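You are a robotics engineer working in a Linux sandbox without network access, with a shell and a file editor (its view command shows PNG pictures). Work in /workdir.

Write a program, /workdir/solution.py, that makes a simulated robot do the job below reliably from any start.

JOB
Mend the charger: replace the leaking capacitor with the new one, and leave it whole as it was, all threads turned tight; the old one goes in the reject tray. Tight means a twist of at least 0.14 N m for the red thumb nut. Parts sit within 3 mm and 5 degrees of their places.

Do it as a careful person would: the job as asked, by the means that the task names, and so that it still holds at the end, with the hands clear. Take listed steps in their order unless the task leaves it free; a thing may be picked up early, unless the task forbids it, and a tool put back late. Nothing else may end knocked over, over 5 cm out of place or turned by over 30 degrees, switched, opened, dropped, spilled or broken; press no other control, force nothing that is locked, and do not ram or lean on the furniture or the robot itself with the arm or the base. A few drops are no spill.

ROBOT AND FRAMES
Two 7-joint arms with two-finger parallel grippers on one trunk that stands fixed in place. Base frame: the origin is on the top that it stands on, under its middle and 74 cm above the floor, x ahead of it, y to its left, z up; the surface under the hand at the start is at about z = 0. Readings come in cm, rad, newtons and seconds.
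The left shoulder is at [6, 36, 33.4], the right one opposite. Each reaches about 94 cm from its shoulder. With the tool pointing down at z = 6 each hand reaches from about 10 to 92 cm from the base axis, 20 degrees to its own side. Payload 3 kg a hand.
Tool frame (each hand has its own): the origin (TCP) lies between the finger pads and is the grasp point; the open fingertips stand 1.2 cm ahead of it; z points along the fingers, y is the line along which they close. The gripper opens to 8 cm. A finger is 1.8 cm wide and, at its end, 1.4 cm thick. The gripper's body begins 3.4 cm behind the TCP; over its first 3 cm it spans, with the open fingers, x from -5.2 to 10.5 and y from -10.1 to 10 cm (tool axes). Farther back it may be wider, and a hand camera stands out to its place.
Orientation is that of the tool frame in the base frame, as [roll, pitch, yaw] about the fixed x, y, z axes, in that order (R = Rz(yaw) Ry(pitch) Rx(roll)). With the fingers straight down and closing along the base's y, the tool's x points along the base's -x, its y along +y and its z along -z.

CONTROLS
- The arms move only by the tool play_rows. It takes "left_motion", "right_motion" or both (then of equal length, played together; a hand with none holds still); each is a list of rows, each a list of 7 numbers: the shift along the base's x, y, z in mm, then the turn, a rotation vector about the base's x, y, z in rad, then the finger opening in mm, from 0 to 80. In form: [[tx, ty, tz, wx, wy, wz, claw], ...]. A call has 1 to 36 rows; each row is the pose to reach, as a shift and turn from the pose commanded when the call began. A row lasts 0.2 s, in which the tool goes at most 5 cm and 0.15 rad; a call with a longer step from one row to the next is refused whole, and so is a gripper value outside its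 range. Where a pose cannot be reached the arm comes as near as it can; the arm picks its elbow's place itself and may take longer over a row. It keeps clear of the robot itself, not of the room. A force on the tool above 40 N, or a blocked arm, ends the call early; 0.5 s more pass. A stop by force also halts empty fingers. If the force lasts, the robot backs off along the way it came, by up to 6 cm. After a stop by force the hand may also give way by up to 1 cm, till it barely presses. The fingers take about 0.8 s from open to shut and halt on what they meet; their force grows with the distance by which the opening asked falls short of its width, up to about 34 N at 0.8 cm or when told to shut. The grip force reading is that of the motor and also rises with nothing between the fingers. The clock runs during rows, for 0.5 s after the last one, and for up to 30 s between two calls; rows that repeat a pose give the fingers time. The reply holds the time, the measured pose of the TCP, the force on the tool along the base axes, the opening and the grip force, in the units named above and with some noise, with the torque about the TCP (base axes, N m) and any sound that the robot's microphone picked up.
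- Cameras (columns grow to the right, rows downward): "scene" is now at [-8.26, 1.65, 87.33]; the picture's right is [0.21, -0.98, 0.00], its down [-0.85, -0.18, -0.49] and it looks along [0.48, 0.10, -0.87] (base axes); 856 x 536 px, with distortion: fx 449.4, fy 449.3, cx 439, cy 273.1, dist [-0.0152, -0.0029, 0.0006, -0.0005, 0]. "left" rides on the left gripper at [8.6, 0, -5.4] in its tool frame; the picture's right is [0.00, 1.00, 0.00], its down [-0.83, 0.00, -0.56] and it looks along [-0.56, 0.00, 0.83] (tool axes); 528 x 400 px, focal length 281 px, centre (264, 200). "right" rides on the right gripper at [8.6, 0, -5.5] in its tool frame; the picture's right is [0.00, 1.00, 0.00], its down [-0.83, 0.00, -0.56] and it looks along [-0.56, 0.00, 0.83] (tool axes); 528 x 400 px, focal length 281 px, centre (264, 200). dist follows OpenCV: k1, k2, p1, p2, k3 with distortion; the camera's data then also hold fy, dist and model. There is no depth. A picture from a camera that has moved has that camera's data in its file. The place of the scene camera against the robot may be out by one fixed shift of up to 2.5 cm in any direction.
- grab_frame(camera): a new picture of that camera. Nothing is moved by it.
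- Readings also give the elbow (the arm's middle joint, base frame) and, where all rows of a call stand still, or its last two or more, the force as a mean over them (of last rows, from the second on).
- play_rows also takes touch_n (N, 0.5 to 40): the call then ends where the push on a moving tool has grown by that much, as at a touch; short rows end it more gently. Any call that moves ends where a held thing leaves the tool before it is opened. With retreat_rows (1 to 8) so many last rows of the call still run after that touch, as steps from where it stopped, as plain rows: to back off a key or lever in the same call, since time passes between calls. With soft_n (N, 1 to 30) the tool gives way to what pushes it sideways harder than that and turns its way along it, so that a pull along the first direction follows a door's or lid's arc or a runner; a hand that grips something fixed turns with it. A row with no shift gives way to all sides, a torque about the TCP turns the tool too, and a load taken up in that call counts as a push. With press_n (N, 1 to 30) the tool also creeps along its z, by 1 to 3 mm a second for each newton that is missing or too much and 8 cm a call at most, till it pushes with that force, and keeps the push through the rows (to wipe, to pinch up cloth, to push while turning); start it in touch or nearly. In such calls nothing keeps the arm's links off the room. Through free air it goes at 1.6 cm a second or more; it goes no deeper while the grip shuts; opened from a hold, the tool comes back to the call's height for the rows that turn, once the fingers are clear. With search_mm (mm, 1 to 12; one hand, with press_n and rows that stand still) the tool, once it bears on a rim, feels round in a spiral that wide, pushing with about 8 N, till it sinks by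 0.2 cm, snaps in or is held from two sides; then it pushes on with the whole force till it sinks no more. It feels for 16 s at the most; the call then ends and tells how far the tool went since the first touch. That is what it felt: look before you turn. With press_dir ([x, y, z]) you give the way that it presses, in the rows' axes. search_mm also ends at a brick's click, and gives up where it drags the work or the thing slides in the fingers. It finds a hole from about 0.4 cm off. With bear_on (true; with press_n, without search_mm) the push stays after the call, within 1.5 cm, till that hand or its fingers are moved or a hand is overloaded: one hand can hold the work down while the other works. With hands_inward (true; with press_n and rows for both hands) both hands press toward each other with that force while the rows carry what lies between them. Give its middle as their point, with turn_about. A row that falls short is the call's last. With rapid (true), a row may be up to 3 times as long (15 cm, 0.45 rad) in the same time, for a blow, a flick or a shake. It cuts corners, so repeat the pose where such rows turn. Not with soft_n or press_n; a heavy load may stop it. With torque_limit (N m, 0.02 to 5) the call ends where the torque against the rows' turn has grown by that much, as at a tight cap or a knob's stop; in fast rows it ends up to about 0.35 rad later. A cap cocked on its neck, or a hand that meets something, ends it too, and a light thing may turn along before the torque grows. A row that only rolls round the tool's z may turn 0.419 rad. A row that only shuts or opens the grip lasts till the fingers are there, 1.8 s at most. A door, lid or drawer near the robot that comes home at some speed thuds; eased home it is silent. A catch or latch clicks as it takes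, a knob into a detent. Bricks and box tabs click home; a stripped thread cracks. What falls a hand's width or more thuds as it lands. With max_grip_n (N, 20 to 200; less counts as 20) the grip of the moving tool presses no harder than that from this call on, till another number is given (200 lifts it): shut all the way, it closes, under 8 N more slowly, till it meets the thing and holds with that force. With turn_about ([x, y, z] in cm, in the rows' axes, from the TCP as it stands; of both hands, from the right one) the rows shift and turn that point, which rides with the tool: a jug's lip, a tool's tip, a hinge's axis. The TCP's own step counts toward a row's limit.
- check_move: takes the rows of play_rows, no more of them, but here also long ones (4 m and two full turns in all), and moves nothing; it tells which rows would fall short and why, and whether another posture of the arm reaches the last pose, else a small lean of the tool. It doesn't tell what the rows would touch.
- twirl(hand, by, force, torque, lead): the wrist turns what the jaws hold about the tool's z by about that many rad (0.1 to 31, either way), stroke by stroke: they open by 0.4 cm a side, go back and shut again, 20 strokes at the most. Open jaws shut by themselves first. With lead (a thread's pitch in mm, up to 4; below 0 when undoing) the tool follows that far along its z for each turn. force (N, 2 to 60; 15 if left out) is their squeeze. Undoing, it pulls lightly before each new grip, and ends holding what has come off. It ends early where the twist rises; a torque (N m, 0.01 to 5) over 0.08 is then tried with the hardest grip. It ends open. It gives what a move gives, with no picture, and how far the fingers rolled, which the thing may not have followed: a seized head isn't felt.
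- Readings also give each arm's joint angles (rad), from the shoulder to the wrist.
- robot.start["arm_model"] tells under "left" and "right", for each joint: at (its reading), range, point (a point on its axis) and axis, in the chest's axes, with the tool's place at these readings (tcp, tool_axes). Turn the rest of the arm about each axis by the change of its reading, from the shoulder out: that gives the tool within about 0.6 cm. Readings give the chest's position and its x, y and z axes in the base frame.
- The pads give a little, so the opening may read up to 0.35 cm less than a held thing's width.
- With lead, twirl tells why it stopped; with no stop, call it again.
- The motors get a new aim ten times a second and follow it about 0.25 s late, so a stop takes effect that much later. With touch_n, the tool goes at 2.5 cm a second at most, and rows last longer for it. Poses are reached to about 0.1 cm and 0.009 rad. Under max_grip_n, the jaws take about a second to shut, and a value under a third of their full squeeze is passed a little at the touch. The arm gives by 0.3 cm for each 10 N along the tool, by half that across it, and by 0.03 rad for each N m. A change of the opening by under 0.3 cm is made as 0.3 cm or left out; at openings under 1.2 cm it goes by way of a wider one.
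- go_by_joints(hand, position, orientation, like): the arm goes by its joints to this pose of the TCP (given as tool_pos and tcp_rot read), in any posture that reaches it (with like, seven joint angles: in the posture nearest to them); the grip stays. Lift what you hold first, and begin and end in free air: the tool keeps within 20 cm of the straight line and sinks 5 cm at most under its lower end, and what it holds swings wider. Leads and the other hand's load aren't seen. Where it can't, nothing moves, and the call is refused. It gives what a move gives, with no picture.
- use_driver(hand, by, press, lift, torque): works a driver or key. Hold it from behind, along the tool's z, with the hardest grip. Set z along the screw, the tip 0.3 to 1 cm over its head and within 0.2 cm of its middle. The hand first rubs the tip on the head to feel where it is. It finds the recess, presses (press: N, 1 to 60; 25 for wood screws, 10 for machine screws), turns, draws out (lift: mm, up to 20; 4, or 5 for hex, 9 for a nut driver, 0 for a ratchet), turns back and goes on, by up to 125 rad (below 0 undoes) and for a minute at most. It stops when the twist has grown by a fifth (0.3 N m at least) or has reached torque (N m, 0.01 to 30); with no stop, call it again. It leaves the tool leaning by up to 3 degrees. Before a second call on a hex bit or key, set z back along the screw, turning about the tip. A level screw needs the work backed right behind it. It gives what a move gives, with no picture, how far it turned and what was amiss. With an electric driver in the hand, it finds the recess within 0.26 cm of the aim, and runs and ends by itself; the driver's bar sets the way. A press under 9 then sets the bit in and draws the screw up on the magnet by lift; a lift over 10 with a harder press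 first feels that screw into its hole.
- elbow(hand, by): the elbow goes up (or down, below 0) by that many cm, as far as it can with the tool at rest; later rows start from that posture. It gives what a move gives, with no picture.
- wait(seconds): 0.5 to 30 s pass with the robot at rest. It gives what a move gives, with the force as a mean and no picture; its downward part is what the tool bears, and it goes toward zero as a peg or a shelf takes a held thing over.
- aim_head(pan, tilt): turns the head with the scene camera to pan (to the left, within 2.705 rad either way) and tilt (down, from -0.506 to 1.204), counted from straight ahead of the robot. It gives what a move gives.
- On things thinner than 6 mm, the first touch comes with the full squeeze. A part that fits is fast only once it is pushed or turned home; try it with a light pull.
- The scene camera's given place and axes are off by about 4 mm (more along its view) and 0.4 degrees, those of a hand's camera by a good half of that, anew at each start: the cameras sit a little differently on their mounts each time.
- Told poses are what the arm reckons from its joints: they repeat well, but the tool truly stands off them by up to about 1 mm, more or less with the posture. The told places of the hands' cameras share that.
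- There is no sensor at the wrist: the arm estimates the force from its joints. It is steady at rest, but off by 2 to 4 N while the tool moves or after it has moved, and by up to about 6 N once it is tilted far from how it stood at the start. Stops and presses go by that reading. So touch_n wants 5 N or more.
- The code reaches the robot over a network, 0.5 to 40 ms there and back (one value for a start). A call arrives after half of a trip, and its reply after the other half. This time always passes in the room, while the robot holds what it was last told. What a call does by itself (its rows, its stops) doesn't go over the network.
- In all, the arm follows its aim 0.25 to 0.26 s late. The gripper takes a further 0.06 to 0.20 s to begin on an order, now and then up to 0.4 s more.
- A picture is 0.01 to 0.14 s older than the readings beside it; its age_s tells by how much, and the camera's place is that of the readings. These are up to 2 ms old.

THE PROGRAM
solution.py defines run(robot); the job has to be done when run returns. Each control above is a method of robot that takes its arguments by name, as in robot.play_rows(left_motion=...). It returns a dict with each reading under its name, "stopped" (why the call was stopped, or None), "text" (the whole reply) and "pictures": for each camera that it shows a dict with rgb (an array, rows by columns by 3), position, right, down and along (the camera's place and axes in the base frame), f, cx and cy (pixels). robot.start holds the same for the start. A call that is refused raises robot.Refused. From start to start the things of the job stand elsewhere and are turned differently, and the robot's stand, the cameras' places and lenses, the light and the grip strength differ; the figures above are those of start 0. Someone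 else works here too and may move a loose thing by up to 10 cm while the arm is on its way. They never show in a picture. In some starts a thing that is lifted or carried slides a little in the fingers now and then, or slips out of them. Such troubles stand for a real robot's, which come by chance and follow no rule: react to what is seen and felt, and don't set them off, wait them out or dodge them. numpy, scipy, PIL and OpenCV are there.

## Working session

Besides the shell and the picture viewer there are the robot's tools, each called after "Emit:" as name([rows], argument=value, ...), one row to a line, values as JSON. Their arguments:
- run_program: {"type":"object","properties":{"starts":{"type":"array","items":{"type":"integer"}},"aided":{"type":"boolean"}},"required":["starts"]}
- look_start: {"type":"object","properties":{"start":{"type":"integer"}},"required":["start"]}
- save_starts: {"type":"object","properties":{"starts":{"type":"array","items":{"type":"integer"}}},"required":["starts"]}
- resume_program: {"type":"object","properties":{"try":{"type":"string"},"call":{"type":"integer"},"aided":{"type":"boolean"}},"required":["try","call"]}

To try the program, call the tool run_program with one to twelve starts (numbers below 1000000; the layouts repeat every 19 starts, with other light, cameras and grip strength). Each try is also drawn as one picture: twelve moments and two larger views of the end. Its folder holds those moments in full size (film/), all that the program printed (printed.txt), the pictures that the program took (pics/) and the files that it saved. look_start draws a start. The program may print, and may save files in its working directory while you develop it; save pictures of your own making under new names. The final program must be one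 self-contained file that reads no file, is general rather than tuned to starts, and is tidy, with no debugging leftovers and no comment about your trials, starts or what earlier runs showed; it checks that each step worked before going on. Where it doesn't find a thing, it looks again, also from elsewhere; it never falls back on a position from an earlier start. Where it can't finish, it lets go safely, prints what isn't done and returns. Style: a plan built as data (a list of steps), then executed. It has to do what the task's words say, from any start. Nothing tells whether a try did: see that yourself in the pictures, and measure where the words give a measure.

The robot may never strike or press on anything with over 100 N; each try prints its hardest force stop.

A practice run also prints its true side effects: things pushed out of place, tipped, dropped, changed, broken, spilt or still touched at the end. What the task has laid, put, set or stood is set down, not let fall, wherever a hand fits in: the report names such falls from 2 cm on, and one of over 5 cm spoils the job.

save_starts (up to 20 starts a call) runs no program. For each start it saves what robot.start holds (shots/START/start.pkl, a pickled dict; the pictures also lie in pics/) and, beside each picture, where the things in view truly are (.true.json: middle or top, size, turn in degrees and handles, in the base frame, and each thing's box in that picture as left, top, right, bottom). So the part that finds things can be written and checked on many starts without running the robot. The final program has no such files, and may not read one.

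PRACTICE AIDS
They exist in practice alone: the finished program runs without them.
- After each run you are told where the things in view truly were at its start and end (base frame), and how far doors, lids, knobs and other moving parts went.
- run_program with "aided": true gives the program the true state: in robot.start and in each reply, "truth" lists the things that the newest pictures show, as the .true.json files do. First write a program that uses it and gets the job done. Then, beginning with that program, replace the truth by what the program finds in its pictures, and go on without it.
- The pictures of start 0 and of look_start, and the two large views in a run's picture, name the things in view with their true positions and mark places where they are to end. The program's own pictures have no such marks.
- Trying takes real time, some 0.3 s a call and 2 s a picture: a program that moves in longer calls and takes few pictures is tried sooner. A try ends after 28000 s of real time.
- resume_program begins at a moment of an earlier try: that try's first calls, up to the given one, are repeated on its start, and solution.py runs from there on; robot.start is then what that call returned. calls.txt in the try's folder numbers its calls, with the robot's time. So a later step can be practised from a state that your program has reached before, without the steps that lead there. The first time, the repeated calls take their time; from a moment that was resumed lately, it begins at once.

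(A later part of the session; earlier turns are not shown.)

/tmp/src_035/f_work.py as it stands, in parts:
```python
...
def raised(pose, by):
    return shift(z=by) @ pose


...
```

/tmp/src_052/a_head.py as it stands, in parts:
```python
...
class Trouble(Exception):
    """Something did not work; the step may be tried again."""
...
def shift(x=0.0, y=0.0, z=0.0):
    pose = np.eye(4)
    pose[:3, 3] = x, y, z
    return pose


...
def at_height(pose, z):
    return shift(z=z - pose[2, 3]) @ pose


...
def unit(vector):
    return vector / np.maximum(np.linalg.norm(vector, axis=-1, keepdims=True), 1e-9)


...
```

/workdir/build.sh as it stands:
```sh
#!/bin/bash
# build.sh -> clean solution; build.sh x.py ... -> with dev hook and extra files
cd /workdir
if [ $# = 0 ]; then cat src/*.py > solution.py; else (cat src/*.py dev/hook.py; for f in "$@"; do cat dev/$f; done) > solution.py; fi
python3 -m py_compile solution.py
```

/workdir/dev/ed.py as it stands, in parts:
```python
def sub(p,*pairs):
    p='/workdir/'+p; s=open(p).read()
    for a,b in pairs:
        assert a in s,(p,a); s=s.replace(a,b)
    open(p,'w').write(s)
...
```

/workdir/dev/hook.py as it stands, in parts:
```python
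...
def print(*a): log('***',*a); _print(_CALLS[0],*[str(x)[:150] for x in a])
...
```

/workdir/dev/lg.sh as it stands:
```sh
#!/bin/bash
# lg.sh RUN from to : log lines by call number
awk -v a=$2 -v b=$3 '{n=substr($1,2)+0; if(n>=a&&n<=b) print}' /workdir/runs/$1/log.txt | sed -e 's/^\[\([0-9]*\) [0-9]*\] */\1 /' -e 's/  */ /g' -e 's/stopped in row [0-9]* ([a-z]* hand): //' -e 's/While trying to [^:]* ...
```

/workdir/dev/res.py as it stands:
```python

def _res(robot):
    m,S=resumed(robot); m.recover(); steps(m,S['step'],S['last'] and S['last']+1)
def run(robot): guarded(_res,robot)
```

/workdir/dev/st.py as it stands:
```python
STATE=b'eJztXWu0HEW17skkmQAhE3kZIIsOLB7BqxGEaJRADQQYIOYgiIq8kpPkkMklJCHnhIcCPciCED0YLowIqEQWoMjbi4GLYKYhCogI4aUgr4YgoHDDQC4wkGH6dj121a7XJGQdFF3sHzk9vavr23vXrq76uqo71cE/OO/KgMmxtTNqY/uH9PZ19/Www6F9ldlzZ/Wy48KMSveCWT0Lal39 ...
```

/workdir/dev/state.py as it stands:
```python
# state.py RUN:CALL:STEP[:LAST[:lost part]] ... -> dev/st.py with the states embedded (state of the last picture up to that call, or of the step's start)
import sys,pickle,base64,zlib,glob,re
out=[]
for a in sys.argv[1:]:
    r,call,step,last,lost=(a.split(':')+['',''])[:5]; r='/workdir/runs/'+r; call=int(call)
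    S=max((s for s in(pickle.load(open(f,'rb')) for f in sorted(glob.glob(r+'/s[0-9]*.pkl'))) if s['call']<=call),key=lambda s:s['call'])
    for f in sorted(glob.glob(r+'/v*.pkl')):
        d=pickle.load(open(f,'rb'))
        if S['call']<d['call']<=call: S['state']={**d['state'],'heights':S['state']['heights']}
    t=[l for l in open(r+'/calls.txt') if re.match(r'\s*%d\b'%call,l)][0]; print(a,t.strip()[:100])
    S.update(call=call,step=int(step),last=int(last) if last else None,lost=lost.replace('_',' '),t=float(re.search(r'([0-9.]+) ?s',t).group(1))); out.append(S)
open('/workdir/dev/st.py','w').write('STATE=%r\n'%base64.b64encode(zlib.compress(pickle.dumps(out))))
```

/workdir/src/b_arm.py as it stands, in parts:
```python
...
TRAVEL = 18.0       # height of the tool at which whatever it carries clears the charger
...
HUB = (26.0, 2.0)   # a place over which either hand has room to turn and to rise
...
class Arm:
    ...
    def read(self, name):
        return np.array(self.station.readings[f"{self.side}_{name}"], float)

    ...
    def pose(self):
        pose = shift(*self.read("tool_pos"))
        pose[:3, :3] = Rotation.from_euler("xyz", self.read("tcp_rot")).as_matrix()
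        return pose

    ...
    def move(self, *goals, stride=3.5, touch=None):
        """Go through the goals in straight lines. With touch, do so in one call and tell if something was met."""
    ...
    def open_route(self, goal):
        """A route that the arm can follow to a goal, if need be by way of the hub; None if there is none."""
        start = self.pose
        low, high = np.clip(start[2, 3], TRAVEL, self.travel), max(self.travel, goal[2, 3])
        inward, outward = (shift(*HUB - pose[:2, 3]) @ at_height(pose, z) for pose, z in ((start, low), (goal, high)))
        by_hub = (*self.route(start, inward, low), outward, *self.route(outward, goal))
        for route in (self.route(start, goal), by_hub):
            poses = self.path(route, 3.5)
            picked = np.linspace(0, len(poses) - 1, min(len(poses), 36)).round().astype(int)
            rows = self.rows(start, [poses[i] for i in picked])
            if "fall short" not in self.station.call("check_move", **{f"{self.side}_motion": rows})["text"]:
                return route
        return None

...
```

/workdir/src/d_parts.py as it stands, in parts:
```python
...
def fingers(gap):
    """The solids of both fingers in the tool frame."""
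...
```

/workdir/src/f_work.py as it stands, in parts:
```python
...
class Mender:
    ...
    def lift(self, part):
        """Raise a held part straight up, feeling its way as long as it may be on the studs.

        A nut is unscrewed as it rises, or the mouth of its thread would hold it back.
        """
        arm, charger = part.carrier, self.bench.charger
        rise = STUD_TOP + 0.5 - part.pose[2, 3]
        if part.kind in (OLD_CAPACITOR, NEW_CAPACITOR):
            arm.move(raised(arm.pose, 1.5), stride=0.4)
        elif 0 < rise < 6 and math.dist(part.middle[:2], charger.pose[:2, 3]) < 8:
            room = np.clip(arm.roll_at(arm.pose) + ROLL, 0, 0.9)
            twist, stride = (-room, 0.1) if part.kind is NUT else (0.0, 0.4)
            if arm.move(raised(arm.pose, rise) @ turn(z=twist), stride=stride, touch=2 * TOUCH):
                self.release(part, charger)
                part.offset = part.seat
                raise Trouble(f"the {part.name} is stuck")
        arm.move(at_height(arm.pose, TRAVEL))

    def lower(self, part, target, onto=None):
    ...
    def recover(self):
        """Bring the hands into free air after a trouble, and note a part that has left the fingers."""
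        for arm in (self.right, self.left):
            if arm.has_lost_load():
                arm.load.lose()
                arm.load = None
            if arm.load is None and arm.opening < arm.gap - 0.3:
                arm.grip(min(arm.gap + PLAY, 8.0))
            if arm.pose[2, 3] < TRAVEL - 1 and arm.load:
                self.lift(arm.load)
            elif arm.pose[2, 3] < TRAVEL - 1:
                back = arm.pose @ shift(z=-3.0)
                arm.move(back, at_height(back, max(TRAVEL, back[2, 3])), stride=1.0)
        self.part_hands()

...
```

Emit:
resume_program(try="runs/059_start137", call=394, aided=true)

```text
start 137: the program ran to its end; ended at 1153 s after 266 calls; force stops 0; side effects: none; picture: runs/061_start137/film.png
truly, at the start (base frame, cm): regulator board middle [22.8, 20.0, 7.9], turned -90.0 degrees; slotted guard middle [22.8, 20.0, 9.5], turned -90.0 degrees; new capacitor middle [15.2, -2.1, 1.5], turned 16.0 degrees; red thumb nut middle [22.8, 25.8, 10.9], turned -90.0 degrees; red thumb nut middle [22.8, 14.2, 10.9], turned -90.0 degrees; reject tray top [29.2, -1.9, 0.4], turned 74.0 degrees; charger leaflet middle [49.5, 22.4, 13.3], turned -80.0 degrees; reject tray middle [29.2, -1.9, 1.4], turned -106.0 degrees
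truly, at the end (base frame, cm): regulator board middle [18.3, -10.6, 2.9], turned -180.0 degrees; spacer sleeve middle [27.8, -13.0, 1.6], turned 160.0 degrees; spacer sleeve middle [14.9, 4.8, 1.6], turned -120.0 degrees; slotted guard middle [18.2, -11.0, 0.8], turned 0.0 degrees; new capacitor middle [22.9, 20.0, 4.2], turned 90.0 degrees; red thumb nut middle [28.9, 8.2, 0.7], turned -112.0 degrees; red thumb nut middle [21.1, 5.8, 0.7], turned -117.0 degrees; leaking capacitor middle [29.9, -1.2, 1.9], turned -9.0 degrees; reject tray top [29.2, -1.9, 0.4], turned 74.0 degrees; black plug middle [18.7, -19.2, 0.7], turned -20.0 degrees; yellow plug middle [22.6, -18.4, 0.7], turned -20.0 degrees; white plug middle [15.0, -20.4, 0.7], turned -20.0 degrees; reject tray middle [29.2, -1.9, 1.4], turned -106.0 degrees; capacitor holder middle [13.4, 12.0, 0.6], turned -56.0 degrees; wiring chart middle [54.9, -43.0, 13.3], turned -90.0 degrees; charger middle [26.0, 20.0, 5.6], turned -90.0 degrees
412 While trying to put the board back: neither hand can get at the board.
460 While trying to put the board back: neither hand can get at the board.
532 While trying to put the board back: neither hand can get at the board.
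656 While trying to put the board back: the left hand cannot reach [36. 24. 29.].
657 While trying to put the board back: the left hand cannot reach [ 18. -13.  18.].
658 While trying to put the board back: the left hand cannot reach [ 18. -13.  18.].
659 While trying to put the board back: the left hand cannot reach [ 18. -13.  18.].
660 While trying to put the board back: the left hand cannot reach [ 18. -13.  18.].
660 gave up
```

```bash
cd /workdir && dev/lg.sh 061_start137 394 700 150
```

```text
394 STEP 13 put the board back j [ 1. 0.4 0.3 -0.7]
398 find charger [26.04 20.22 5.6 ] yaw89.9 err[ 0.04 0.22 -0. ] true -90.0/0
412 examine board at [27. 40. 1.] s0.82/m256/t0/z-0.0 s0.82/m256/t0/z-0.0 s0.81/m248/t0/z-0.0 n22 2s [27.02 39.92 1.2 ] yaw-178.2 err[ 0.12 0.02 -0.1 
412 find board [27.02 39.92 1.2 ] yaw-178.2 err[ 0.12 0.02 -0.1 ] true 2.0/0
412 *** neither hand can get at the board.
416 find charger [26.01 20.2 5.6 ] yaw90.0 err[ 0.01 0.2 -0. ] true -90.0/0
420 find board [27. 39.94 1.2 ] yaw-178.2 err[ 0.1 0.04 -0.1 ] true 2.0/0
460 *** neither hand can get at the board.
468 find charger [25.99 20.1 5.6 ] yaw90.0 err[-0.01 0.1 -0. ] true -90.0/0
472 find board [27.03 39.94 1.2 ] yaw-178.3 err[ 0.13 0.04 -0.1 ] true 2.0/0
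532 *** neither hand can get at the board.
536 find charger [26.02 20.2 5.6 ] yaw90.0 err[ 0.02 0.2 -0. ] true -90.0/0
540 find board [27.04 39.92 1.2 ] yaw-178.2 err[ 0.14 0.02 -0.1 ] true 2.0/0
601 choose_grasp right move it w4.1 [27. 40.4 2.8] yaw92 lean-25 awk151.3
605 confirm board d[0.01 0.05 0. ] dyaw0.0 s0.71
608 take hold[ 1.68 -0. 2.31] rot[19.9 19.9 88.4] gap3.94
610 choose_place [27.4 37.4 2.8] yaw45 lean-25 tilt0 rest0
614 play_rows z2.82 F [1.6, -2.3, -0.4] gap 3.94 TOUCH 
617 set_down board s0.64 [26.93 36.94 1.2 ] yaw-44.9 err[ 0.13 0.04 -0.1 ] true -45.0/0
621 find board [26.91 36.94 1.2 ] yaw-44.5 err[ 0.11 0.04 -0.1 ] true -45.0/0
632 choose_grasp left move it w4.1 [26.6 36.6 2.8] yaw-135 lean-25 awk0.8
636 confirm board d[0.03 0.14 0. ] dyaw-0.4 s0.69
641 take hold[ 1.65 -0. 2.43] rot[19.7 19.7 88.4] gap3.92
643 choose_place [ 18.3 -10.4 4.5] yaw90 lean-25 tilt0 rest0
644 elbow z17.84 F [-0.7, 1.5, -1.4] gap 3.92 left hand OOR: row 1 
647 confirm guard d[-0.08 -0.22 0. ] dyaw0.0 s0.90
649 play_rows z4.84 F [-0.6, -0.5, -0.3] gap 3.92 TOUCH 
652 set_down board s0.61 [ 18.36 -10.64 2.8 ] yaw-0.1 err[ 0.06 -0.04 -0.1 ] true -180.0/0
653 elbow z7.59 F [1.0, 0.5, -1.5] gap 5.62 left hand OOR: row 1 
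656 play_rows z8.09 F [0.5, -0.3, -2.2] gap 5.62 left hand OOR: row 1 (row 1: the arm would meet the other arm; short by 2.6 cm and 0.0 rad) 
656 *** the left hand cannot reach [36. 24. 29.].
657 play_rows z8.08 F [0.5, -0.4, -2.3] gap 5.62 left hand OOR: row 1 (row 1: the arm would meet the other arm; short by 1.0 cm and 0.0 rad) 
657 *** the left hand cannot reach [ 18. -13. 18.].
658 play_rows z8.09 F [0.6, -0.4, -2.1] gap 5.62 left hand OOR: row 1 (row 1: the arm would meet the other arm; short by 1.0 cm and 0.0 rad) 
658 *** the left hand cannot reach [ 18. -13. 18.].
659 play_rows z8.09 F [0.4, -0.5, -2.2] gap 5.62 left hand OOR: row 1 (row 1: the arm would meet the other arm; short by 1.0 cm and 0.0 rad) 
659 *** the left hand cannot reach [ 18. -13. 18.].
660 play_rows z8.09 F [0.5, -0.4, -2.3] gap 5.62 left hand OOR: row 1 (row 1: the arm would meet the other arm; short by 1.0 cm and 0.0 rad) 
660 *** the left hand cannot reach [ 18. -13. 18.].
660 *** gave up
```

```bash
cd /workdir && cat > /tmp/e63.py <<'E'
exec(open('/workdir/dev/ed.py').read())
sub('src/b_arm.py',
('''        """A route that the arm can follow to a goal, if need be by way of the hub; None if there is none."""
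''','''        """A route that the arm can follow to a goal; None if there is none.

        If need be it goes by way of the hub, and sets out aslant from under the other arm's shoulder.
        """
'''),
('''        by_hub = (*self.route(start, inward, low), outward, *self.route(outward, goal))
        for route in (self.route(start, goal), by_hub):
''','''        aslant = shift(*5 * unit(HUB - start[:2, 3]), 4) @ start
        onward = (outward, *self.route(outward, goal))
        for route in (self.route(start, goal), (*self.route(start, inward, low), *onward),
                      (aslant, *self.route(aslant, inward, low), *onward)):
'''))
sub('src/f_work.py',
('''                raise Trouble(f"the {part.name} is stuck")
        arm.move(at_height(arm.pose, TRAVEL))
''','''                raise Trouble(f"the {part.name} is stuck")
        arm.move(raised(arm.pose, 2.0))
'''),
('''        """Bring the hands into free air after a trouble, and note a part that has left the fingers."""''',
'''        """Free the hands after a trouble, and note a part that has left the fingers."""'''),
('''            elif arm.pose[2, 3] < TRAVEL - 1:
                back = arm.pose @ shift(z=-3.0)
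                arm.move(back, at_height(back, max(TRAVEL, back[2, 3])), stride=1.0)
''',''))
E
python3 /tmp/e63.py && ./build.sh st.py res.py
```

```text
(no output)
```

Emit:
resume_program(try="runs/059_start137", call=394, aided=true)

```text
start 137: the program ran to its end; ended at 1029 s after 185 calls; force stops 0; side effects: none; picture: runs/062_start137/film.png
truly, at the start (base frame, cm): regulator board middle [22.8, 20.0, 7.9], turned -90.0 degrees; slotted guard middle [22.8, 20.0, 9.5], turned -90.0 degrees; new capacitor middle [15.2, -2.1, 1.5], turned 16.0 degrees; red thumb nut middle [22.8, 25.8, 10.9], turned -90.0 degrees; red thumb nut middle [22.8, 14.2, 10.9], turned -90.0 degrees; reject tray top [29.2, -1.9, 0.4], turned 74.0 degrees; charger leaflet middle [49.5, 22.4, 13.3], turned -80.0 degrees; reject tray middle [29.2, -1.9, 1.4], turned -106.0 degrees
truly, at the end (base frame, cm): regulator board middle [22.8, 20.0, 7.9], turned -90.0 degrees; spacer sleeve middle [27.8, -13.0, 1.6], turned 160.0 degrees; spacer sleeve middle [14.9, 4.8, 1.6], turned -120.0 degrees; slotted guard middle [18.2, -11.0, 0.8], turned 0.0 degrees; red thumb nut middle [21.1, 5.8, 0.7], turned -117.0 degrees; leaking capacitor middle [29.9, -1.2, 1.9], turned -9.0 degrees; reject tray top [29.2, -1.9, 0.4], turned 74.0 degrees; charger middle [26.0, 20.0, 5.6], turned -90.0 degrees; capacitor holder middle [13.4, 12.0, 0.6], turned -56.0 degrees; reject tray middle [29.2, -1.9, 1.4], turned -106.0 degrees; charger leaflet middle [49.5, 22.4, 13.3], turned -80.0 degrees; yellow plug middle [22.6, -18.4, 0.7], turned -20.0 degrees; black plug middle [18.7, -19.2, 0.7], turned -20.0 degrees; white plug middle [15.0, -20.4, 0.7], turned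 -20.0 degrees; red plug middle [26.3, -21.2, 0.7], turned -20.0 degrees
413 While trying to put the board back: neither hand can get at the board.
465 While trying to put the board back: neither hand can get at the board.
501 While trying to put the board back: neither hand can get at the board.
```

```bash
cd /workdir && dev/lg.sh 062_start137 600 900 130 | grep -v "confirm\|take hold\|find charger"
```

```text
(no output)
```

```bash
cd /workdir && dev/lg.sh 062_start137 501 900 130 | grep -v "confirm\|take hold\|find charger"; grep -c STEP runs/062_start137/log.txt
```

```text
501 *** neither hand can get at the board.
509 find board [27.03 40. 1.2 ] yaw-178.4 err[ 0.13 0.1 -0.1 ] true 2.0/0
538 choose_grasp right move it w4.1 [27. 40.5 2.8] yaw92 lean-25 awk127.0
549 choose_place [27.4 37.4 2.9] yaw45 lean-25 tilt0 rest0
553 play_rows z2.88 F [0.2, -1.4, 0.3] gap 3.93 TOUCH 
556 set_down board s0.68 [26.94 37.35 1.2 ] yaw135.1 err[ 0.14 0.15 -0.1 ] true -45.0/0
560 find board [26.88 37.34 1.2 ] yaw135.5 err[ 0.08 0.14 -0.1 ] true -45.0/0
561 choose_grasp right fit it w3.0 [26.9 37.3 1.8] yaw136 lean-0 awk8.3
573 gauge hold[-0.13 -0.07 1.77] rot[ 0.1 -0. 0.1] s0.69 [22.95 20.27 14.53] yaw90.2 tilt0.1 err[ 0.05 0.17 -0.07] true -90.0/0
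577 play_rows z8.45 F [0.6, 0.0, 0.8] gap 2.97 TOUCH 
577 slide_home board left -0.02 F[0.6 0. 0.8]
1
```

```bash
cd /workdir && ls runs/061_start137/*.pkl | head -3; sed -n '1p;$p' runs/061_start137/calls.txt; cd dev && python3 state.py 061_start137:652:13:13 && python3 - <<'E'
import pickle,zlib,base64
exec(open('st.py').read())
S=pickle.loads(zlib.decompress(base64.b64decode(STATE)))[0]
print({k:(c,None if o is None else o[:3,3].round(1)) for k,(c,o) in S['state']['things'].items()}['board'],S['t'])
E
cd .. && ./build.sh st.py res.py
```

```text
runs/061_start137/s13.pkl
runs/061_start137/v001.pkl
runs/061_start137/v002.pkl
1 0.1 s check_move
660 1153.0 s play_rows
061_start137:652:13:13 652 1147.5 s grab_frame
(None, array([ 18.3, -10.9,   1.6])) 1147.5
```

Emit:
resume_program(try="runs/061_start137", call=652, aided=true)

```text
start 137: the program ran to its end; ended at 1215 s after 39 calls; force stops 0; side effects: none; picture: runs/063_start137/film.png
truly, at the start (base frame, cm): regulator board middle [22.8, 20.0, 7.9], turned -90.0 degrees; slotted guard middle [22.8, 20.0, 9.5], turned -90.0 degrees; new capacitor middle [15.2, -2.1, 1.5], turned 16.0 degrees; red thumb nut middle [22.8, 25.8, 10.9], turned -90.0 degrees; red thumb nut middle [22.8, 14.2, 10.9], turned -90.0 degrees; reject tray top [29.2, -1.9, 0.4], turned 74.0 degrees; charger leaflet middle [49.5, 22.4, 13.3], turned -80.0 degrees; reject tray middle [29.2, -1.9, 1.4], turned -106.0 degrees
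truly, at the end (base frame, cm): regulator board middle [22.7, 20.1, 7.9], turned -90.0 degrees; spacer sleeve middle [27.8, -13.0, 1.6], turned 160.0 degrees; spacer sleeve middle [14.9, 4.8, 1.6], turned -120.0 degrees; slotted guard middle [18.2, -11.0, 0.8], turned 0.0 degrees; new capacitor middle [22.9, 20.0, 4.2], turned 90.0 degrees; red thumb nut middle [21.1, 5.8, 0.7], turned -117.0 degrees; leaking capacitor middle [29.9, -1.2, 1.9], turned -9.0 degrees; charger middle [26.0, 20.0, 5.6], turned -90.0 degrees; capacitor holder middle [13.4, 12.0, 0.6], turned -56.0 degrees; reject tray middle [29.2, -1.9, 1.4], turned -106.0 degrees; charger leaflet middle [49.5, 22.4, 13.3], turned -80.0 degrees; yellow plug middle [22.6, -18.4, 0.7], turned -20.0 degrees; black plug middle [18.7, -19.2, 0.7], turned -20.0 degrees; white plug middle [15.0, -20.4, 0.7], turned -20.0 degrees
```

```bash
cd /workdir && dev/lg.sh 063_start137 600 1200 130 | grep -v "confirm\|take hold\|find charger"; head -8 runs/063_start137/joints.txt | cut -c1-130
```

```text
652 STEP 13 put the board back j [-0.6 -0.6 -0. 0. ]
653 elbow z7.24 F [0.1, -0.4, -1.5] gap 5.62 left hand OOR: row 1 
672 find board [ 18.35 -10.47 2.8 ] yaw0.1 err[ 0.05 0.13 -0.1 ] true -180.0/0
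673 choose_grasp right fit it w3.0 [ 18.4 -10.5 3.4] yaw0 lean-0 awk0.1
675 elbow z18.02 F [1.0, -0.6, 0.1] gap 4.44 right hand OOR: row 1 
683 elbow z5.42 F [0.7, -0.9, -0.3] gap 2.97 right hand OOR: row 1 
686 gauge hold[-0. -0.06 1.79] rot[-0.1 0.3 0.2] s0.72 [22.82 20.26 14.47] yaw89.9 tilt0.4 err[ 0.12 0.06 -0.03] true -90.0/0
689 play_rows z8.52 F [1.0, 0.1, 0.1] gap 2.97 TOUCH 
689 slide_home board left 0.03 F[1. 0.1 0.1]
653 elbow [ 35. -56.  29.] [-0.6 -0.6 -0.   2.7 -0.   1.   0. ] [ 18. -12.   7.] [ 1.   0.5  0.3  2.1 -0.3  1.  -3.1]
657 play_ [ 35. -56.  29.] [-0.6 -0.6 -0.   2.7 -0.   1.   0. ] [26.  2. 25.] [ 0.6 -0.3  0.4  2.6  0.1  1.  -0.5]
658 play_ [ 35. -56.  29.] [-0.6 -0.6 -0.   2.7 -0.   1.   0. ] [42. 36. 29.] [ 0.  -0.6 -0.   2.7 -0.   1.   0. ]
659 go_by [ 35. -56.  29.] [-0.6 -0.6 -0.   2.7 -0.   1.   0. ] [42. 36. 29.] [-0.  -0.6  0.   2.7  0.   1.  -0. ]
660 go_by [ 35. -56.  29.] [-0.6 -0.6 -0.   2.7 -0.   1.   0. ] [21. 68. 29.] [-1.1 -0.6 -0.   2.7 -0.   1.   0. ]
661 go_by [ 35. -56.  29.] [-0.6 -0.6 -0.   2.7 -0.   1.   0. ] [-17.  63.  29.] [-2.2 -0.6 -0.1  2.7 -0.   1.   0. ]
662 play_ [ 35. -56.  29.] [-0.6 -0.6 -0.   2.7 -0.   1.   0. ] [-26.  74.  29.] [-2.2 -0.1 -0.1  2.3 -0.   0.9  0. ]
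663 play_ [ 35. -56.  29.] [-0.6 -0.6 -0.   2.7 -0.   1.   0. ] [-26.  74.  29.] [-2.2 -0.1 -0.1  2.3 -0.   0.9  0. ]
```

```bash
cd /workdir && rm -rf /tmp/src_064 && cp -r src /tmp/src_064 && ./build.sh full.py
```

```text
(no output)
```

Emit:
run_program(starts=[111,130,137,149,156,120,121,122,123,124,125,127], aided=true)

```text
start 111: the program ran to its end; ended at 919 s after 565 calls; force stops 0; side effects: none; picture: runs/064_start111/film.png
truly, at the start (base frame, cm): regulator board middle [22.8, 20.0, 7.9], turned -90.0 degrees; slotted guard middle [22.8, 20.0, 9.5], turned -90.0 degrees; new capacitor middle [11.3, 17.3, 1.5], turned -106.0 degrees; red thumb nut middle [22.8, 25.8, 10.9], turned -90.0 degrees; red thumb nut middle [22.8, 14.2, 10.9], turned -90.0 degrees; leaking capacitor middle [22.8, 20.0, 4.2], turned -90.0 degrees; reject tray top [27.9, -0.5, 0.4], turned 86.0 degrees; charger leaflet middle [46.4, 26.0, 13.3], turned -87.0 degrees; reject tray middle [27.9, -0.5, 1.4], turned -94.0 degrees
truly, at the end (base frame, cm): regulator board middle [14.1, -6.9, 2.9], turned -75.0 degrees; spacer sleeve middle [15.0, 11.9, 1.6], turned -138.0 degrees; spacer sleeve middle [30.1, -9.0, 1.6], turned -90.0 degrees; slotted guard middle [14.1, -6.9, 0.8], turned -75.0 degrees; new capacitor middle [8.7, 24.8, 1.5], turned -100.0 degrees; red thumb nut middle [20.2, 5.0, 0.7], turned -173.0 degrees; red thumb nut middle [22.1, -9.8, 0.7], turned 144.0 degrees; leaking capacitor middle [27.1, 0.1, 1.9], turned 22.0 degrees; reject tray top [27.9, -0.5, 0.4], turned 86.0 degrees; wiring chart middle [54.9, -43.0, 13.3], turned -90.0 degrees
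268 While trying to plug in the new capacitor: the new capacitor is not where it was.
318 While trying to plug in the new capacitor: neither hand can get at the new capacitor.
363 While trying to plug in the new capacitor: the new capacitor is nowhere to be seen.
403 While trying to plug in the new capacitor: neither hand can get at the new capacitor.
443 While trying to plug in the new capacitor: neither hand can get at the new capacitor.
483 While trying to plug in the new capacitor: neither hand can get at the new capacitor.
520 While trying to plug in the new capacitor: neither hand can get at the new capacitor.
560 While trying to plug in the new capacitor: neither hand can get at the new capacitor.
560 Not done: plug in the new capacitor; put the board back; put the second sleeve back; put the first sleeve back; put the guard back; turn the second th

start 130: the program ran to its end; ended at 1599 s after 800 calls; force stops 0; side effects: none; picture: runs/064_start130/film.png
truly, at the start (base frame, cm): regulator board middle [22.8, 20.0, 7.9], turned -90.0 degrees; slotted guard middle [22.8, 20.0, 9.5], turned -90.0 degrees; new capacitor middle [11.3, 17.3, 1.5], turned -106.0 degrees; red thumb nut middle [22.8, 25.8, 10.9], turned -90.0 degrees; red thumb nut middle [22.8, 14.2, 10.9], turned -90.0 degrees; reject tray top [27.9, -0.5, 0.4], turned 86.0 degrees; charger leaflet middle [46.4, 26.0, 13.3], turned -87.0 degrees; reject tray middle [27.9, -0.5, 1.4], turned -94.0 degrees; charger middle [26.0, 20.0, 5.6], turned -90.0 degrees
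truly, at the end (base frame, cm): regulator board middle [22.9, 20.0, 7.9], turned -90.0 degrees; slotted guard middle [22.8, 20.0, 9.4], turned -90.0 degrees; new capacitor middle [22.8, 20.0, 4.2], turned -90.0 degrees; red thumb nut middle [22.8, 25.8, 10.9], turned -154.0 degrees; red thumb nut middle [22.8, 14.2, 10.9], turned 121.0 degrees; leaking capacitor middle [26.5, -1.6, 1.9], turned 6.0 degrees; reject tray top [27.9, -0.5, 0.4], turned 86.0 degrees; wiring chart middle [54.9, -43.0, 13.3], turned -90.0 degrees
336 While trying to plug in the new capacitor: the new capacitor slipped out of the fingers.
370 While trying to plug in the new capacitor: something lies where the new capacitor was to go.
401 While trying to plug in the new capacitor: the new capacitor is not where it was.
694 While trying to turn the first thumb nut tight: the first nut slipped out of the fingers.
716 While trying to turn the first thumb nut tight: the fingers met something on their way to the first nut.
730 While trying to turn the first thumb nut tight: the fingers met something on their way to the first nut.
800 The charger is mended.

start 137: the program ran to its end; ended at 1699 s after 885 calls; force stops 0; side effects: none; picture: runs/064_start137/film.png
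truly, at the start (base frame, cm): regulator board middle [22.8, 20.0, 7.9], turned -90.0 degrees; slotted guard middle [22.8, 20.0, 9.5], turned -90.0 degrees; new capacitor middle [15.2, -2.1, 1.5], turned 16.0 degrees; red thumb nut middle [22.8, 25.8, 10.9], turned -90.0 degrees; red thumb nut middle [22.8, 14.2, 10.9], turned -90.0 degrees; reject tray top [29.2, -1.9, 0.4], turned 74.0 degrees; charger leaflet middle [49.5, 22.4, 13.3], turned -80.0 degrees; reject tray middle [29.2, -1.9, 1.4], turned -106.0 degrees
truly, at the end (base frame, cm): regulator board middle [22.7, 20.1, 7.9], turned -90.0 degrees; slotted guard middle [22.6, 20.1, 9.4], turned -90.0 degrees; red thumb nut middle [22.7, 25.8, 10.9], turned 122.0 degrees; red thumb nut middle [22.6, 14.2, 10.9], turned 116.0 degrees; leaking capacitor middle [30.0, -2.9, 1.9], turned 1.0 degrees; reject tray top [29.2, -1.9, 0.4], turned 74.0 degrees; wiring chart middle [54.9, -43.0, 13.3], turned -90.0 degrees
301 While trying to plug in the new capacitor: the new capacitor slipped out of the fingers.
489 While trying to turn the second thumb nut tight: the second nut is not where it was.
545 While trying to turn the second thumb nut tight: the second nut slipped out of the fingers.
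601 While trying to turn the second thumb nut tight: the second nut is not where it was.
661 While trying to turn the second thumb nut tight: the second nut slipped out of the fingers.
885 The charger is mended.

start 149: the program ran to its end; ended at 1497 s after 696 calls; force stops 0; side effects: none; picture: runs/064_start149/film.png
truly, at the start (base frame, cm): regulator board middle [22.8, 20.0, 7.9], turned -90.0 degrees; slotted guard middle [22.8, 20.0, 9.5], turned -90.0 degrees; new capacitor middle [11.3, 17.3, 1.5], turned -106.0 degrees; red thumb nut middle [22.8, 25.8, 10.9], turned -90.0 degrees; red thumb nut middle [22.8, 14.2, 10.9], turned -90.0 degrees; leaking capacitor middle [22.8, 20.0, 4.2], turned -90.0 degrees; reject tray top [27.9, -0.5, 0.4], turned 86.0 degrees; charger leaflet middle [46.4, 26.0, 13.3], turned -87.0 degrees; reject tray middle [27.9, -0.5, 1.4], turned -94.0 degrees
truly, at the end (base frame, cm): regulator board middle [22.7, 20.1, 7.9], turned -90.0 degrees; slotted guard middle [22.7, 20.1, 9.4], turned -90.0 degrees; new capacitor middle [22.6, 20.1, 4.2], turned -89.0 degrees; red thumb nut middle [22.7, 25.8, 10.9], turned -146.0 degrees; red thumb nut middle [22.7, 14.2, 10.9], turned 91.0 degrees; leaking capacitor middle [27.0, 0.2, 1.9], turned 97.0 degrees; reject tray top [27.9, -0.5, 0.4], turned 86.0 degrees; wiring chart middle [54.9, -43.0, 13.3], turned -90.0 degrees
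276 While trying to plug in the new capacitor: the new capacitor slipped out of the fingers.
351 While trying to plug in the new capacitor: the fingers met something on their way to the new capacitor.
696 The charger is mended.

start 156: the program ran to its end; ended at 1369 s after 941 calls; force stops 0; side effects: none; picture: runs/064_start156/film.png
truly, at the start (base frame, cm): regulator board middle [22.8, 20.0, 7.9], turned -90.0 degrees; slotted guard middle [22.8, 20.0, 9.5], turned -90.0 degrees; new capacitor middle [15.2, -2.1, 1.5], turned 16.0 degrees; red thumb nut middle [22.8, 25.8, 10.9], turned -90.0 degrees; red thumb nut middle [22.8, 14.2, 10.9], turned -90.0 degrees; leaking capacitor middle [22.8, 20.0, 4.2], turned -90.0 degrees; reject tray top [29.2, -1.9, 0.4], turned 74.0 degrees; charger leaflet middle [49.5, 22.4, 13.3], turned -81.0 degrees; reject tray middle [29.2, -1.9, 1.4], turned -106.0 degrees; charger middle [26.0, 20.0, 5.6], turned -90.0 degrees
truly, at the end (base frame, cm): regulator board middle [22.4, -13.0, 7.2], turned -26.0 degrees; spacer sleeve middle [28.0, -14.0, 1.6], turned 177.0 degrees; spacer sleeve middle [14.9, 4.9, 1.6], turned -120.0 degrees; slotted guard middle [16.6, -10.2, 1.1], turned -27.0 degrees; new capacitor middle [22.8, 20.0, 4.2], turned 90.0 degrees; red thumb nut middle [30.0, 8.1, 0.7], turned -112.0 degrees; red thumb nut middle [21.1, 6.0, 0.7], turned 98.0 degrees; leaking capacitor middle [29.7, -1.1, 1.9], turned -6.0 degrees; reject tray top [29.2, -1.9, 0.4], turned 74.0 degrees; wiring chart middle [54.9, -43.0, 13.3], turned -90.0 degrees
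447 While trying to put the board back: the board cannot be taken the right way.
570 While trying to put the board back: the board cannot be taken the right way.
687 While trying to put the board back: the board slipped out of the fingers.
748 While trying to put the board back: the board is nowhere to be seen.
795 While trying to put the board back: the board is nowhere to be seen.
842 While trying to put the board back: the board is nowhere to be seen.
889 While trying to put the board back: the board is nowhere to be seen.
936 While trying to put the board back: the board is nowhere to be seen.
936 Not done: put the board back; put the second sleeve back; put the first sleeve back; put the guard back; turn the second thumb nut tight; turn the fir

start 120: the program ran to its end; ended at 1334 s after 582 calls; force stops 0; side effects: none; picture: runs/064_start120/film.png
truly, at the start (base frame, cm): regulator board middle [27.8, 15.0, 7.9], turned -90.0 degrees; slotted guard middle [27.8, 15.0, 9.5], turned -90.0 degrees; new capacitor middle [26.6, 30.3, 1.5], turned 42.0 degrees; red thumb nut middle [27.8, 20.8, 10.9], turned -90.0 degrees; red thumb nut middle [27.8, 9.2, 10.9], turned -90.0 degrees; leaking capacitor middle [27.8, 15.0, 4.2], turned -90.0 degrees; reject tray top [33.1, -2.4, 0.4], turned 77.0 degrees; charger leaflet middle [51.6, 6.3, 13.3], turned -90.0 degrees; reject tray middle [33.1, -2.4, 1.4], turned -103.0 degrees; charger middle [31.0, 15.0, 5.6], turned -90.0 degrees
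truly, at the end (base frame, cm): regulator board middle [27.7, 15.0, 7.9], turned -90.0 degrees; slotted guard middle [27.7, 15.0, 9.4], turned -90.0 degrees; new capacitor middle [27.7, 15.0, 4.2], turned 90.0 degrees; red thumb nut middle [27.7, 20.7, 10.9], turned -147.0 degrees; red thumb nut middle [27.7, 9.1, 10.9], turned 77.0 degrees; leaking capacitor middle [31.5, -2.6, 1.9], turned 90.0 degrees; reject tray top [33.0, -2.4, 0.4], turned 77.0 degrees; wiring chart middle [59.9, -48.0, 13.3], turned -90.0 degrees; red plug middle [31.3, -26.2, 0.7], turned -20.0 degrees; yellow plug middle [27.6, -23.4, 0.7], turned -20.0 degrees; black plug middle [23.7, -24.2, 0.7], turned -20.0 degrees; white plug middle [20.0, -25.4, 0.7], turned -20.0 degrees
582 The charger is mended.

start 121: the program ran to its end; ended at 1357 s after 556 calls; force stops 0; side effects: none; picture: runs/064_start121/film.png
truly, at the start (base frame, cm): regulator board middle [32.8, 15.0, 7.9], turned -90.0 degrees; slotted guard middle [32.8, 15.0, 9.5], turned -90.0 degrees; new capacitor middle [18.4, 9.8, 1.5], turned 77.0 degrees; red thumb nut middle [32.8, 20.8, 10.9], turned -90.0 degrees; red thumb nut middle [32.8, 9.2, 10.9], turned -90.0 degrees; leaking capacitor middle [32.8, 15.0, 4.2], turned -90.0 degrees; reject tray top [40.2, -3.4, 0.4], turned 89.0 degrees; charger leaflet middle [59.1, 11.2, 13.3], turned -85.0 degrees; reject tray middle [40.2, -3.4, 1.4], turned -91.0 degrees; charger middle [36.0, 15.0, 5.6], turned -90.0 degrees
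truly, at the end (base frame, cm): regulator board middle [32.8, 15.1, 7.9], turned -90.0 degrees; spacer sleeve middle [32.7, 9.3, 8.5], turned -91.0 degrees; slotted guard middle [32.7, 15.1, 9.4], turned -90.0 degrees; new capacitor middle [32.8, 15.0, 4.2], turned 90.0 degrees; red thumb nut middle [32.7, 20.8, 10.9], turned 162.0 degrees; red thumb nut middle [32.7, 9.2, 10.9], turned 75.0 degrees; leaking capacitor middle [39.3, -2.6, 1.9], turned -83.0 degrees; reject tray top [40.2, -3.4, 0.4], turned 89.0 degrees; wiring chart middle [64.9, -48.0, 13.3], turned -90.0 degrees; red plug middle [36.3, -26.2, 0.7], turned -20.0 degrees; white plug middle [25.0, -25.4, 0.7], turned -20.0 degrees; black plug middle [28.7, -24.2, 0.7], turned -20.0 degrees; yellow plug middle [32.6, -23.4, 0.7], turned -20.0 degrees
556 The charger is mended.

start 122: the program ran to its end; ended at 1367 s after 582 calls; force stops 0; side effects: none; picture: runs/064_start122/film.png
truly, at the start (base frame, cm): regulator board middle [27.8, 20.0, 7.9], turned -90.0 degrees; slotted guard middle [27.8, 20.0, 9.5], turned -90.0 degrees; new capacitor middle [11.7, 13.9, 1.5], turned -145.0 degrees; red thumb nut middle [27.8, 25.8, 10.9], turned -90.0 degrees; red thumb nut middle [27.8, 14.2, 10.9], turned -90.0 degrees; leaking capacitor middle [27.8, 20.0, 4.2], turned -90.0 degrees; reject tray top [32.8, 2.9, 0.4], turned 95.0 degrees; charger leaflet middle [53.2, 13.8, 13.3], turned -98.0 degrees; charger middle [31.0, 20.0, 5.6], turned -90.0 degrees; reject tray middle [32.8, 2.9, 1.4], turned -85.0 degrees
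truly, at the end (base frame, cm): regulator board middle [27.5, 20.0, 7.9], turned -89.0 degrees; slotted guard middle [27.5, 20.0, 9.4], turned -90.0 degrees; new capacitor middle [27.6, 19.9, 4.3], turned 91.0 degrees; red thumb nut middle [27.5, 25.7, 10.9], turned -153.0 degrees; red thumb nut middle [27.6, 14.1, 10.9], turned -171.0 degrees; leaking capacitor middle [32.0, 4.5, 1.9], turned -81.0 degrees; reject tray top [32.8, 2.9, 0.4], turned 95.0 degrees; wiring chart middle [59.9, -43.0, 13.3], turned -90.0 degrees
582 The charger is mended.

start 123: the program ran to its end; ended at 1316 s after 577 calls; force stops 0; side effects: none; picture: runs/064_start123/film.png
truly, at the start (base frame, cm): regulator board middle [32.8, 25.0, 7.9], turned -90.0 degrees; spacer sleeve middle [32.8, 30.8, 8.5], turned -90.0 degrees; slotted guard middle [32.8, 25.0, 9.5], turned -90.0 degrees; new capacitor middle [20.2, 21.4, 1.5], turned 86.0 degrees; red thumb nut middle [32.8, 30.8, 10.9], turned -90.0 degrees; red thumb nut middle [32.8, 19.2, 10.9], turned -90.0 degrees; leaking capacitor middle [32.8, 25.0, 4.2], turned -90.0 degrees; reject tray top [39.5, 6.7, 0.4], turned 72.0 degrees; charger leaflet middle [61.2, 26.4, 13.3], turned -93.0 degrees; reject tray middle [39.5, 6.7, 1.4], turned -108.0 degrees; charger middle [36.0, 25.0, 5.6], turned -90.0 degrees; red plug middle [36.3, -16.2, 0.7], turned -20.0 degrees
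truly, at the end (base frame, cm): regulator board middle [32.7, 25.1, 7.9], turned -90.0 degrees; slotted guard middle [32.7, 25.1, 9.4], turned -90.0 degrees; new capacitor middle [32.7, 25.0, 4.2], turned 90.0 degrees; red thumb nut middle [32.7, 30.8, 10.9], turned -153.0 degrees; red thumb nut middle [32.7, 19.2, 10.9], turned 26.0 degrees; leaking capacitor middle [38.9, 6.4, 1.9], turned -9.0 degrees; reject tray top [39.5, 6.7, 0.4], turned 72.0 degrees; wiring chart middle [64.9, -38.0, 13.3], turned -90.0 degrees
577 The charger is mended.

start 124: the program ran to its end; ended at 1465 s after 666 calls; force stops 0; side effects: none; picture: runs/064_start124/film.png
truly, at the start (base frame, cm): regulator board middle [27.8, 15.0, 7.9], turned -90.0 degrees; slotted guard middle [27.8, 15.0, 9.5], turned -90.0 degrees; new capacitor middle [17.9, 13.3, 1.5], turned 37.0 degrees; red thumb nut middle [27.8, 20.8, 10.9], turned -90.0 degrees; red thumb nut middle [27.8, 9.2, 10.9], turned -90.0 degrees; leaking capacitor middle [27.8, 15.0, 4.2], turned -90.0 degrees; reject tray top [34.0, -5.5, 0.4], turned 86.0 degrees; charger leaflet middle [54.3, 11.9, 13.3], turned -95.0 degrees; reject tray middle [34.0, -5.5, 1.4], turned -94.0 degrees; charger middle [31.0, 15.0, 5.6], turned -90.0 degrees
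truly, at the end (base frame, cm): regulator board middle [27.6, 15.0, 7.9], turned -89.0 degrees; slotted guard middle [27.6, 15.0, 9.4], turned -90.0 degrees; new capacitor middle [27.6, 14.8, 4.2], turned -90.0 degrees; red thumb nut middle [27.6, 20.7, 10.9], turned -152.0 degrees; red thumb nut middle [27.6, 9.1, 10.9], turned 69.0 degrees; leaking capacitor middle [33.5, -6.9, 1.9], turned 109.0 degrees; reject tray top [34.0, -5.5, 0.4], turned 86.0 degrees; wiring chart middle [59.9, -48.0, 13.3], turned -90.0 degrees; red plug middle [31.3, -26.2, 0.7], turned -20.0 degrees; yellow plug middle [27.6, -23.4, 0.7], turned -20.0 degrees; black plug middle [23.7, -24.2, 0.7], turned -20.0 degrees; white plug middle [20.0, -25.4, 0.7], turned -20.0 degrees
242 While trying to lift off the board: the right hand cannot reach [ 26. -15.   5.].
243 While trying to lift off the board: the right hand cannot reach [ 26. -15.   9.].
330 While trying to plug in the new capacitor: the new capacitor is not where it was.
666 The charger is mended.

start 125: the program ran to its end; ended at 1417 s after 658 calls; force stops 0; side effects: none; picture: runs/064_start125/film.png
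truly, at the start (base frame, cm): regulator board middle [32.8, 15.0, 7.9], turned -90.0 degrees; slotted guard middle [32.8, 15.0, 9.5], turned -90.0 degrees; new capacitor middle [11.5, 0.7, 1.5], turned 174.0 degrees; red thumb nut middle [32.8, 20.8, 10.9], turned -90.0 degrees; red thumb nut middle [32.8, 9.2, 10.9], turned -90.0 degrees; leaking capacitor middle [32.8, 15.0, 4.2], turned -90.0 degrees; reject tray top [38.2, -5.0, 0.4], turned 86.0 degrees; charger leaflet middle [58.7, 7.9, 13.3], turned -91.0 degrees; wiring chart middle [64.9, -48.0, 13.3], turned -90.0 degrees; charger middle [36.0, 15.0, 5.6], turned -90.0 degrees
truly, at the end (base frame, cm): regulator board middle [32.8, 15.1, 7.9], turned -90.0 degrees; slotted guard middle [32.8, 15.0, 9.4], turned -90.0 degrees; new capacitor middle [32.7, 15.0, 4.2], turned 90.0 degrees; red thumb nut middle [32.7, 20.8, 10.9], turned -149.0 degrees; red thumb nut middle [32.7, 9.2, 10.9], turned 79.0 degrees; leaking capacitor middle [37.4, -4.2, 1.9], turned 98.0 degrees; reject tray top [38.2, -5.0, 0.4], turned 86.0 degrees; wiring chart middle [64.9, -48.0, 13.3], turned -90.0 degrees; red plug middle [36.3, -26.2, 0.7], turned -20.0 degrees; white plug middle [25.0, -25.4, 0.7], turned -20.0 degrees; black plug middle [28.7, -24.2, 0.7], turned -20.0 degrees; yellow plug middle [32.6, -23.4, 0.7], turned -20.0 degrees
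302 While trying to plug in the new capacitor: the new capacitor is not where it was.
658 The charger is mended.

start 127: the program ran to its end; ended at 1361 s after 602 calls; force stops 0; side effects: none; picture: runs/064_start127/film.png
truly, at the start (base frame, cm): regulator board middle [27.8, 25.0, 7.9], turned -90.0 degrees; slotted guard middle [27.8, 25.0, 9.5], turned -90.0 degrees; new capacitor middle [36.6, 43.4, 1.5], turned -31.0 degrees; red thumb nut middle [27.8, 30.8, 10.9], turned -90.0 degrees; red thumb nut middle [27.8, 19.2, 10.9], turned -90.0 degrees; leaking capacitor middle [27.8, 25.0, 4.2], turned -90.0 degrees; reject tray top [32.1, 5.7, 0.4], turned 87.0 degrees; charger leaflet middle [54.2, 20.5, 13.3], turned -100.0 degrees; reject tray middle [32.1, 5.7, 1.4], turned -93.0 degrees; charger middle [31.0, 25.0, 5.6], turned -90.0 degrees
truly, at the end (base frame, cm): regulator board middle [27.5, 25.1, 7.9], turned -90.0 degrees; slotted guard middle [27.4, 25.1, 9.4], turned -90.0 degrees; new capacitor middle [27.5, 25.0, 4.2], turned 90.0 degrees; red thumb nut middle [27.5, 30.8, 10.9], turned -152.0 degrees; red thumb nut middle [27.5, 19.2, 10.9], turned 71.0 degrees; leaking capacitor middle [31.4, 6.1, 1.9], turned -81.0 degrees; reject tray top [32.1, 5.7, 0.4], turned 87.0 degrees; wiring chart middle [59.9, -38.0, 13.3], turned -90.0 degrees
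602 The charger is mended.
```

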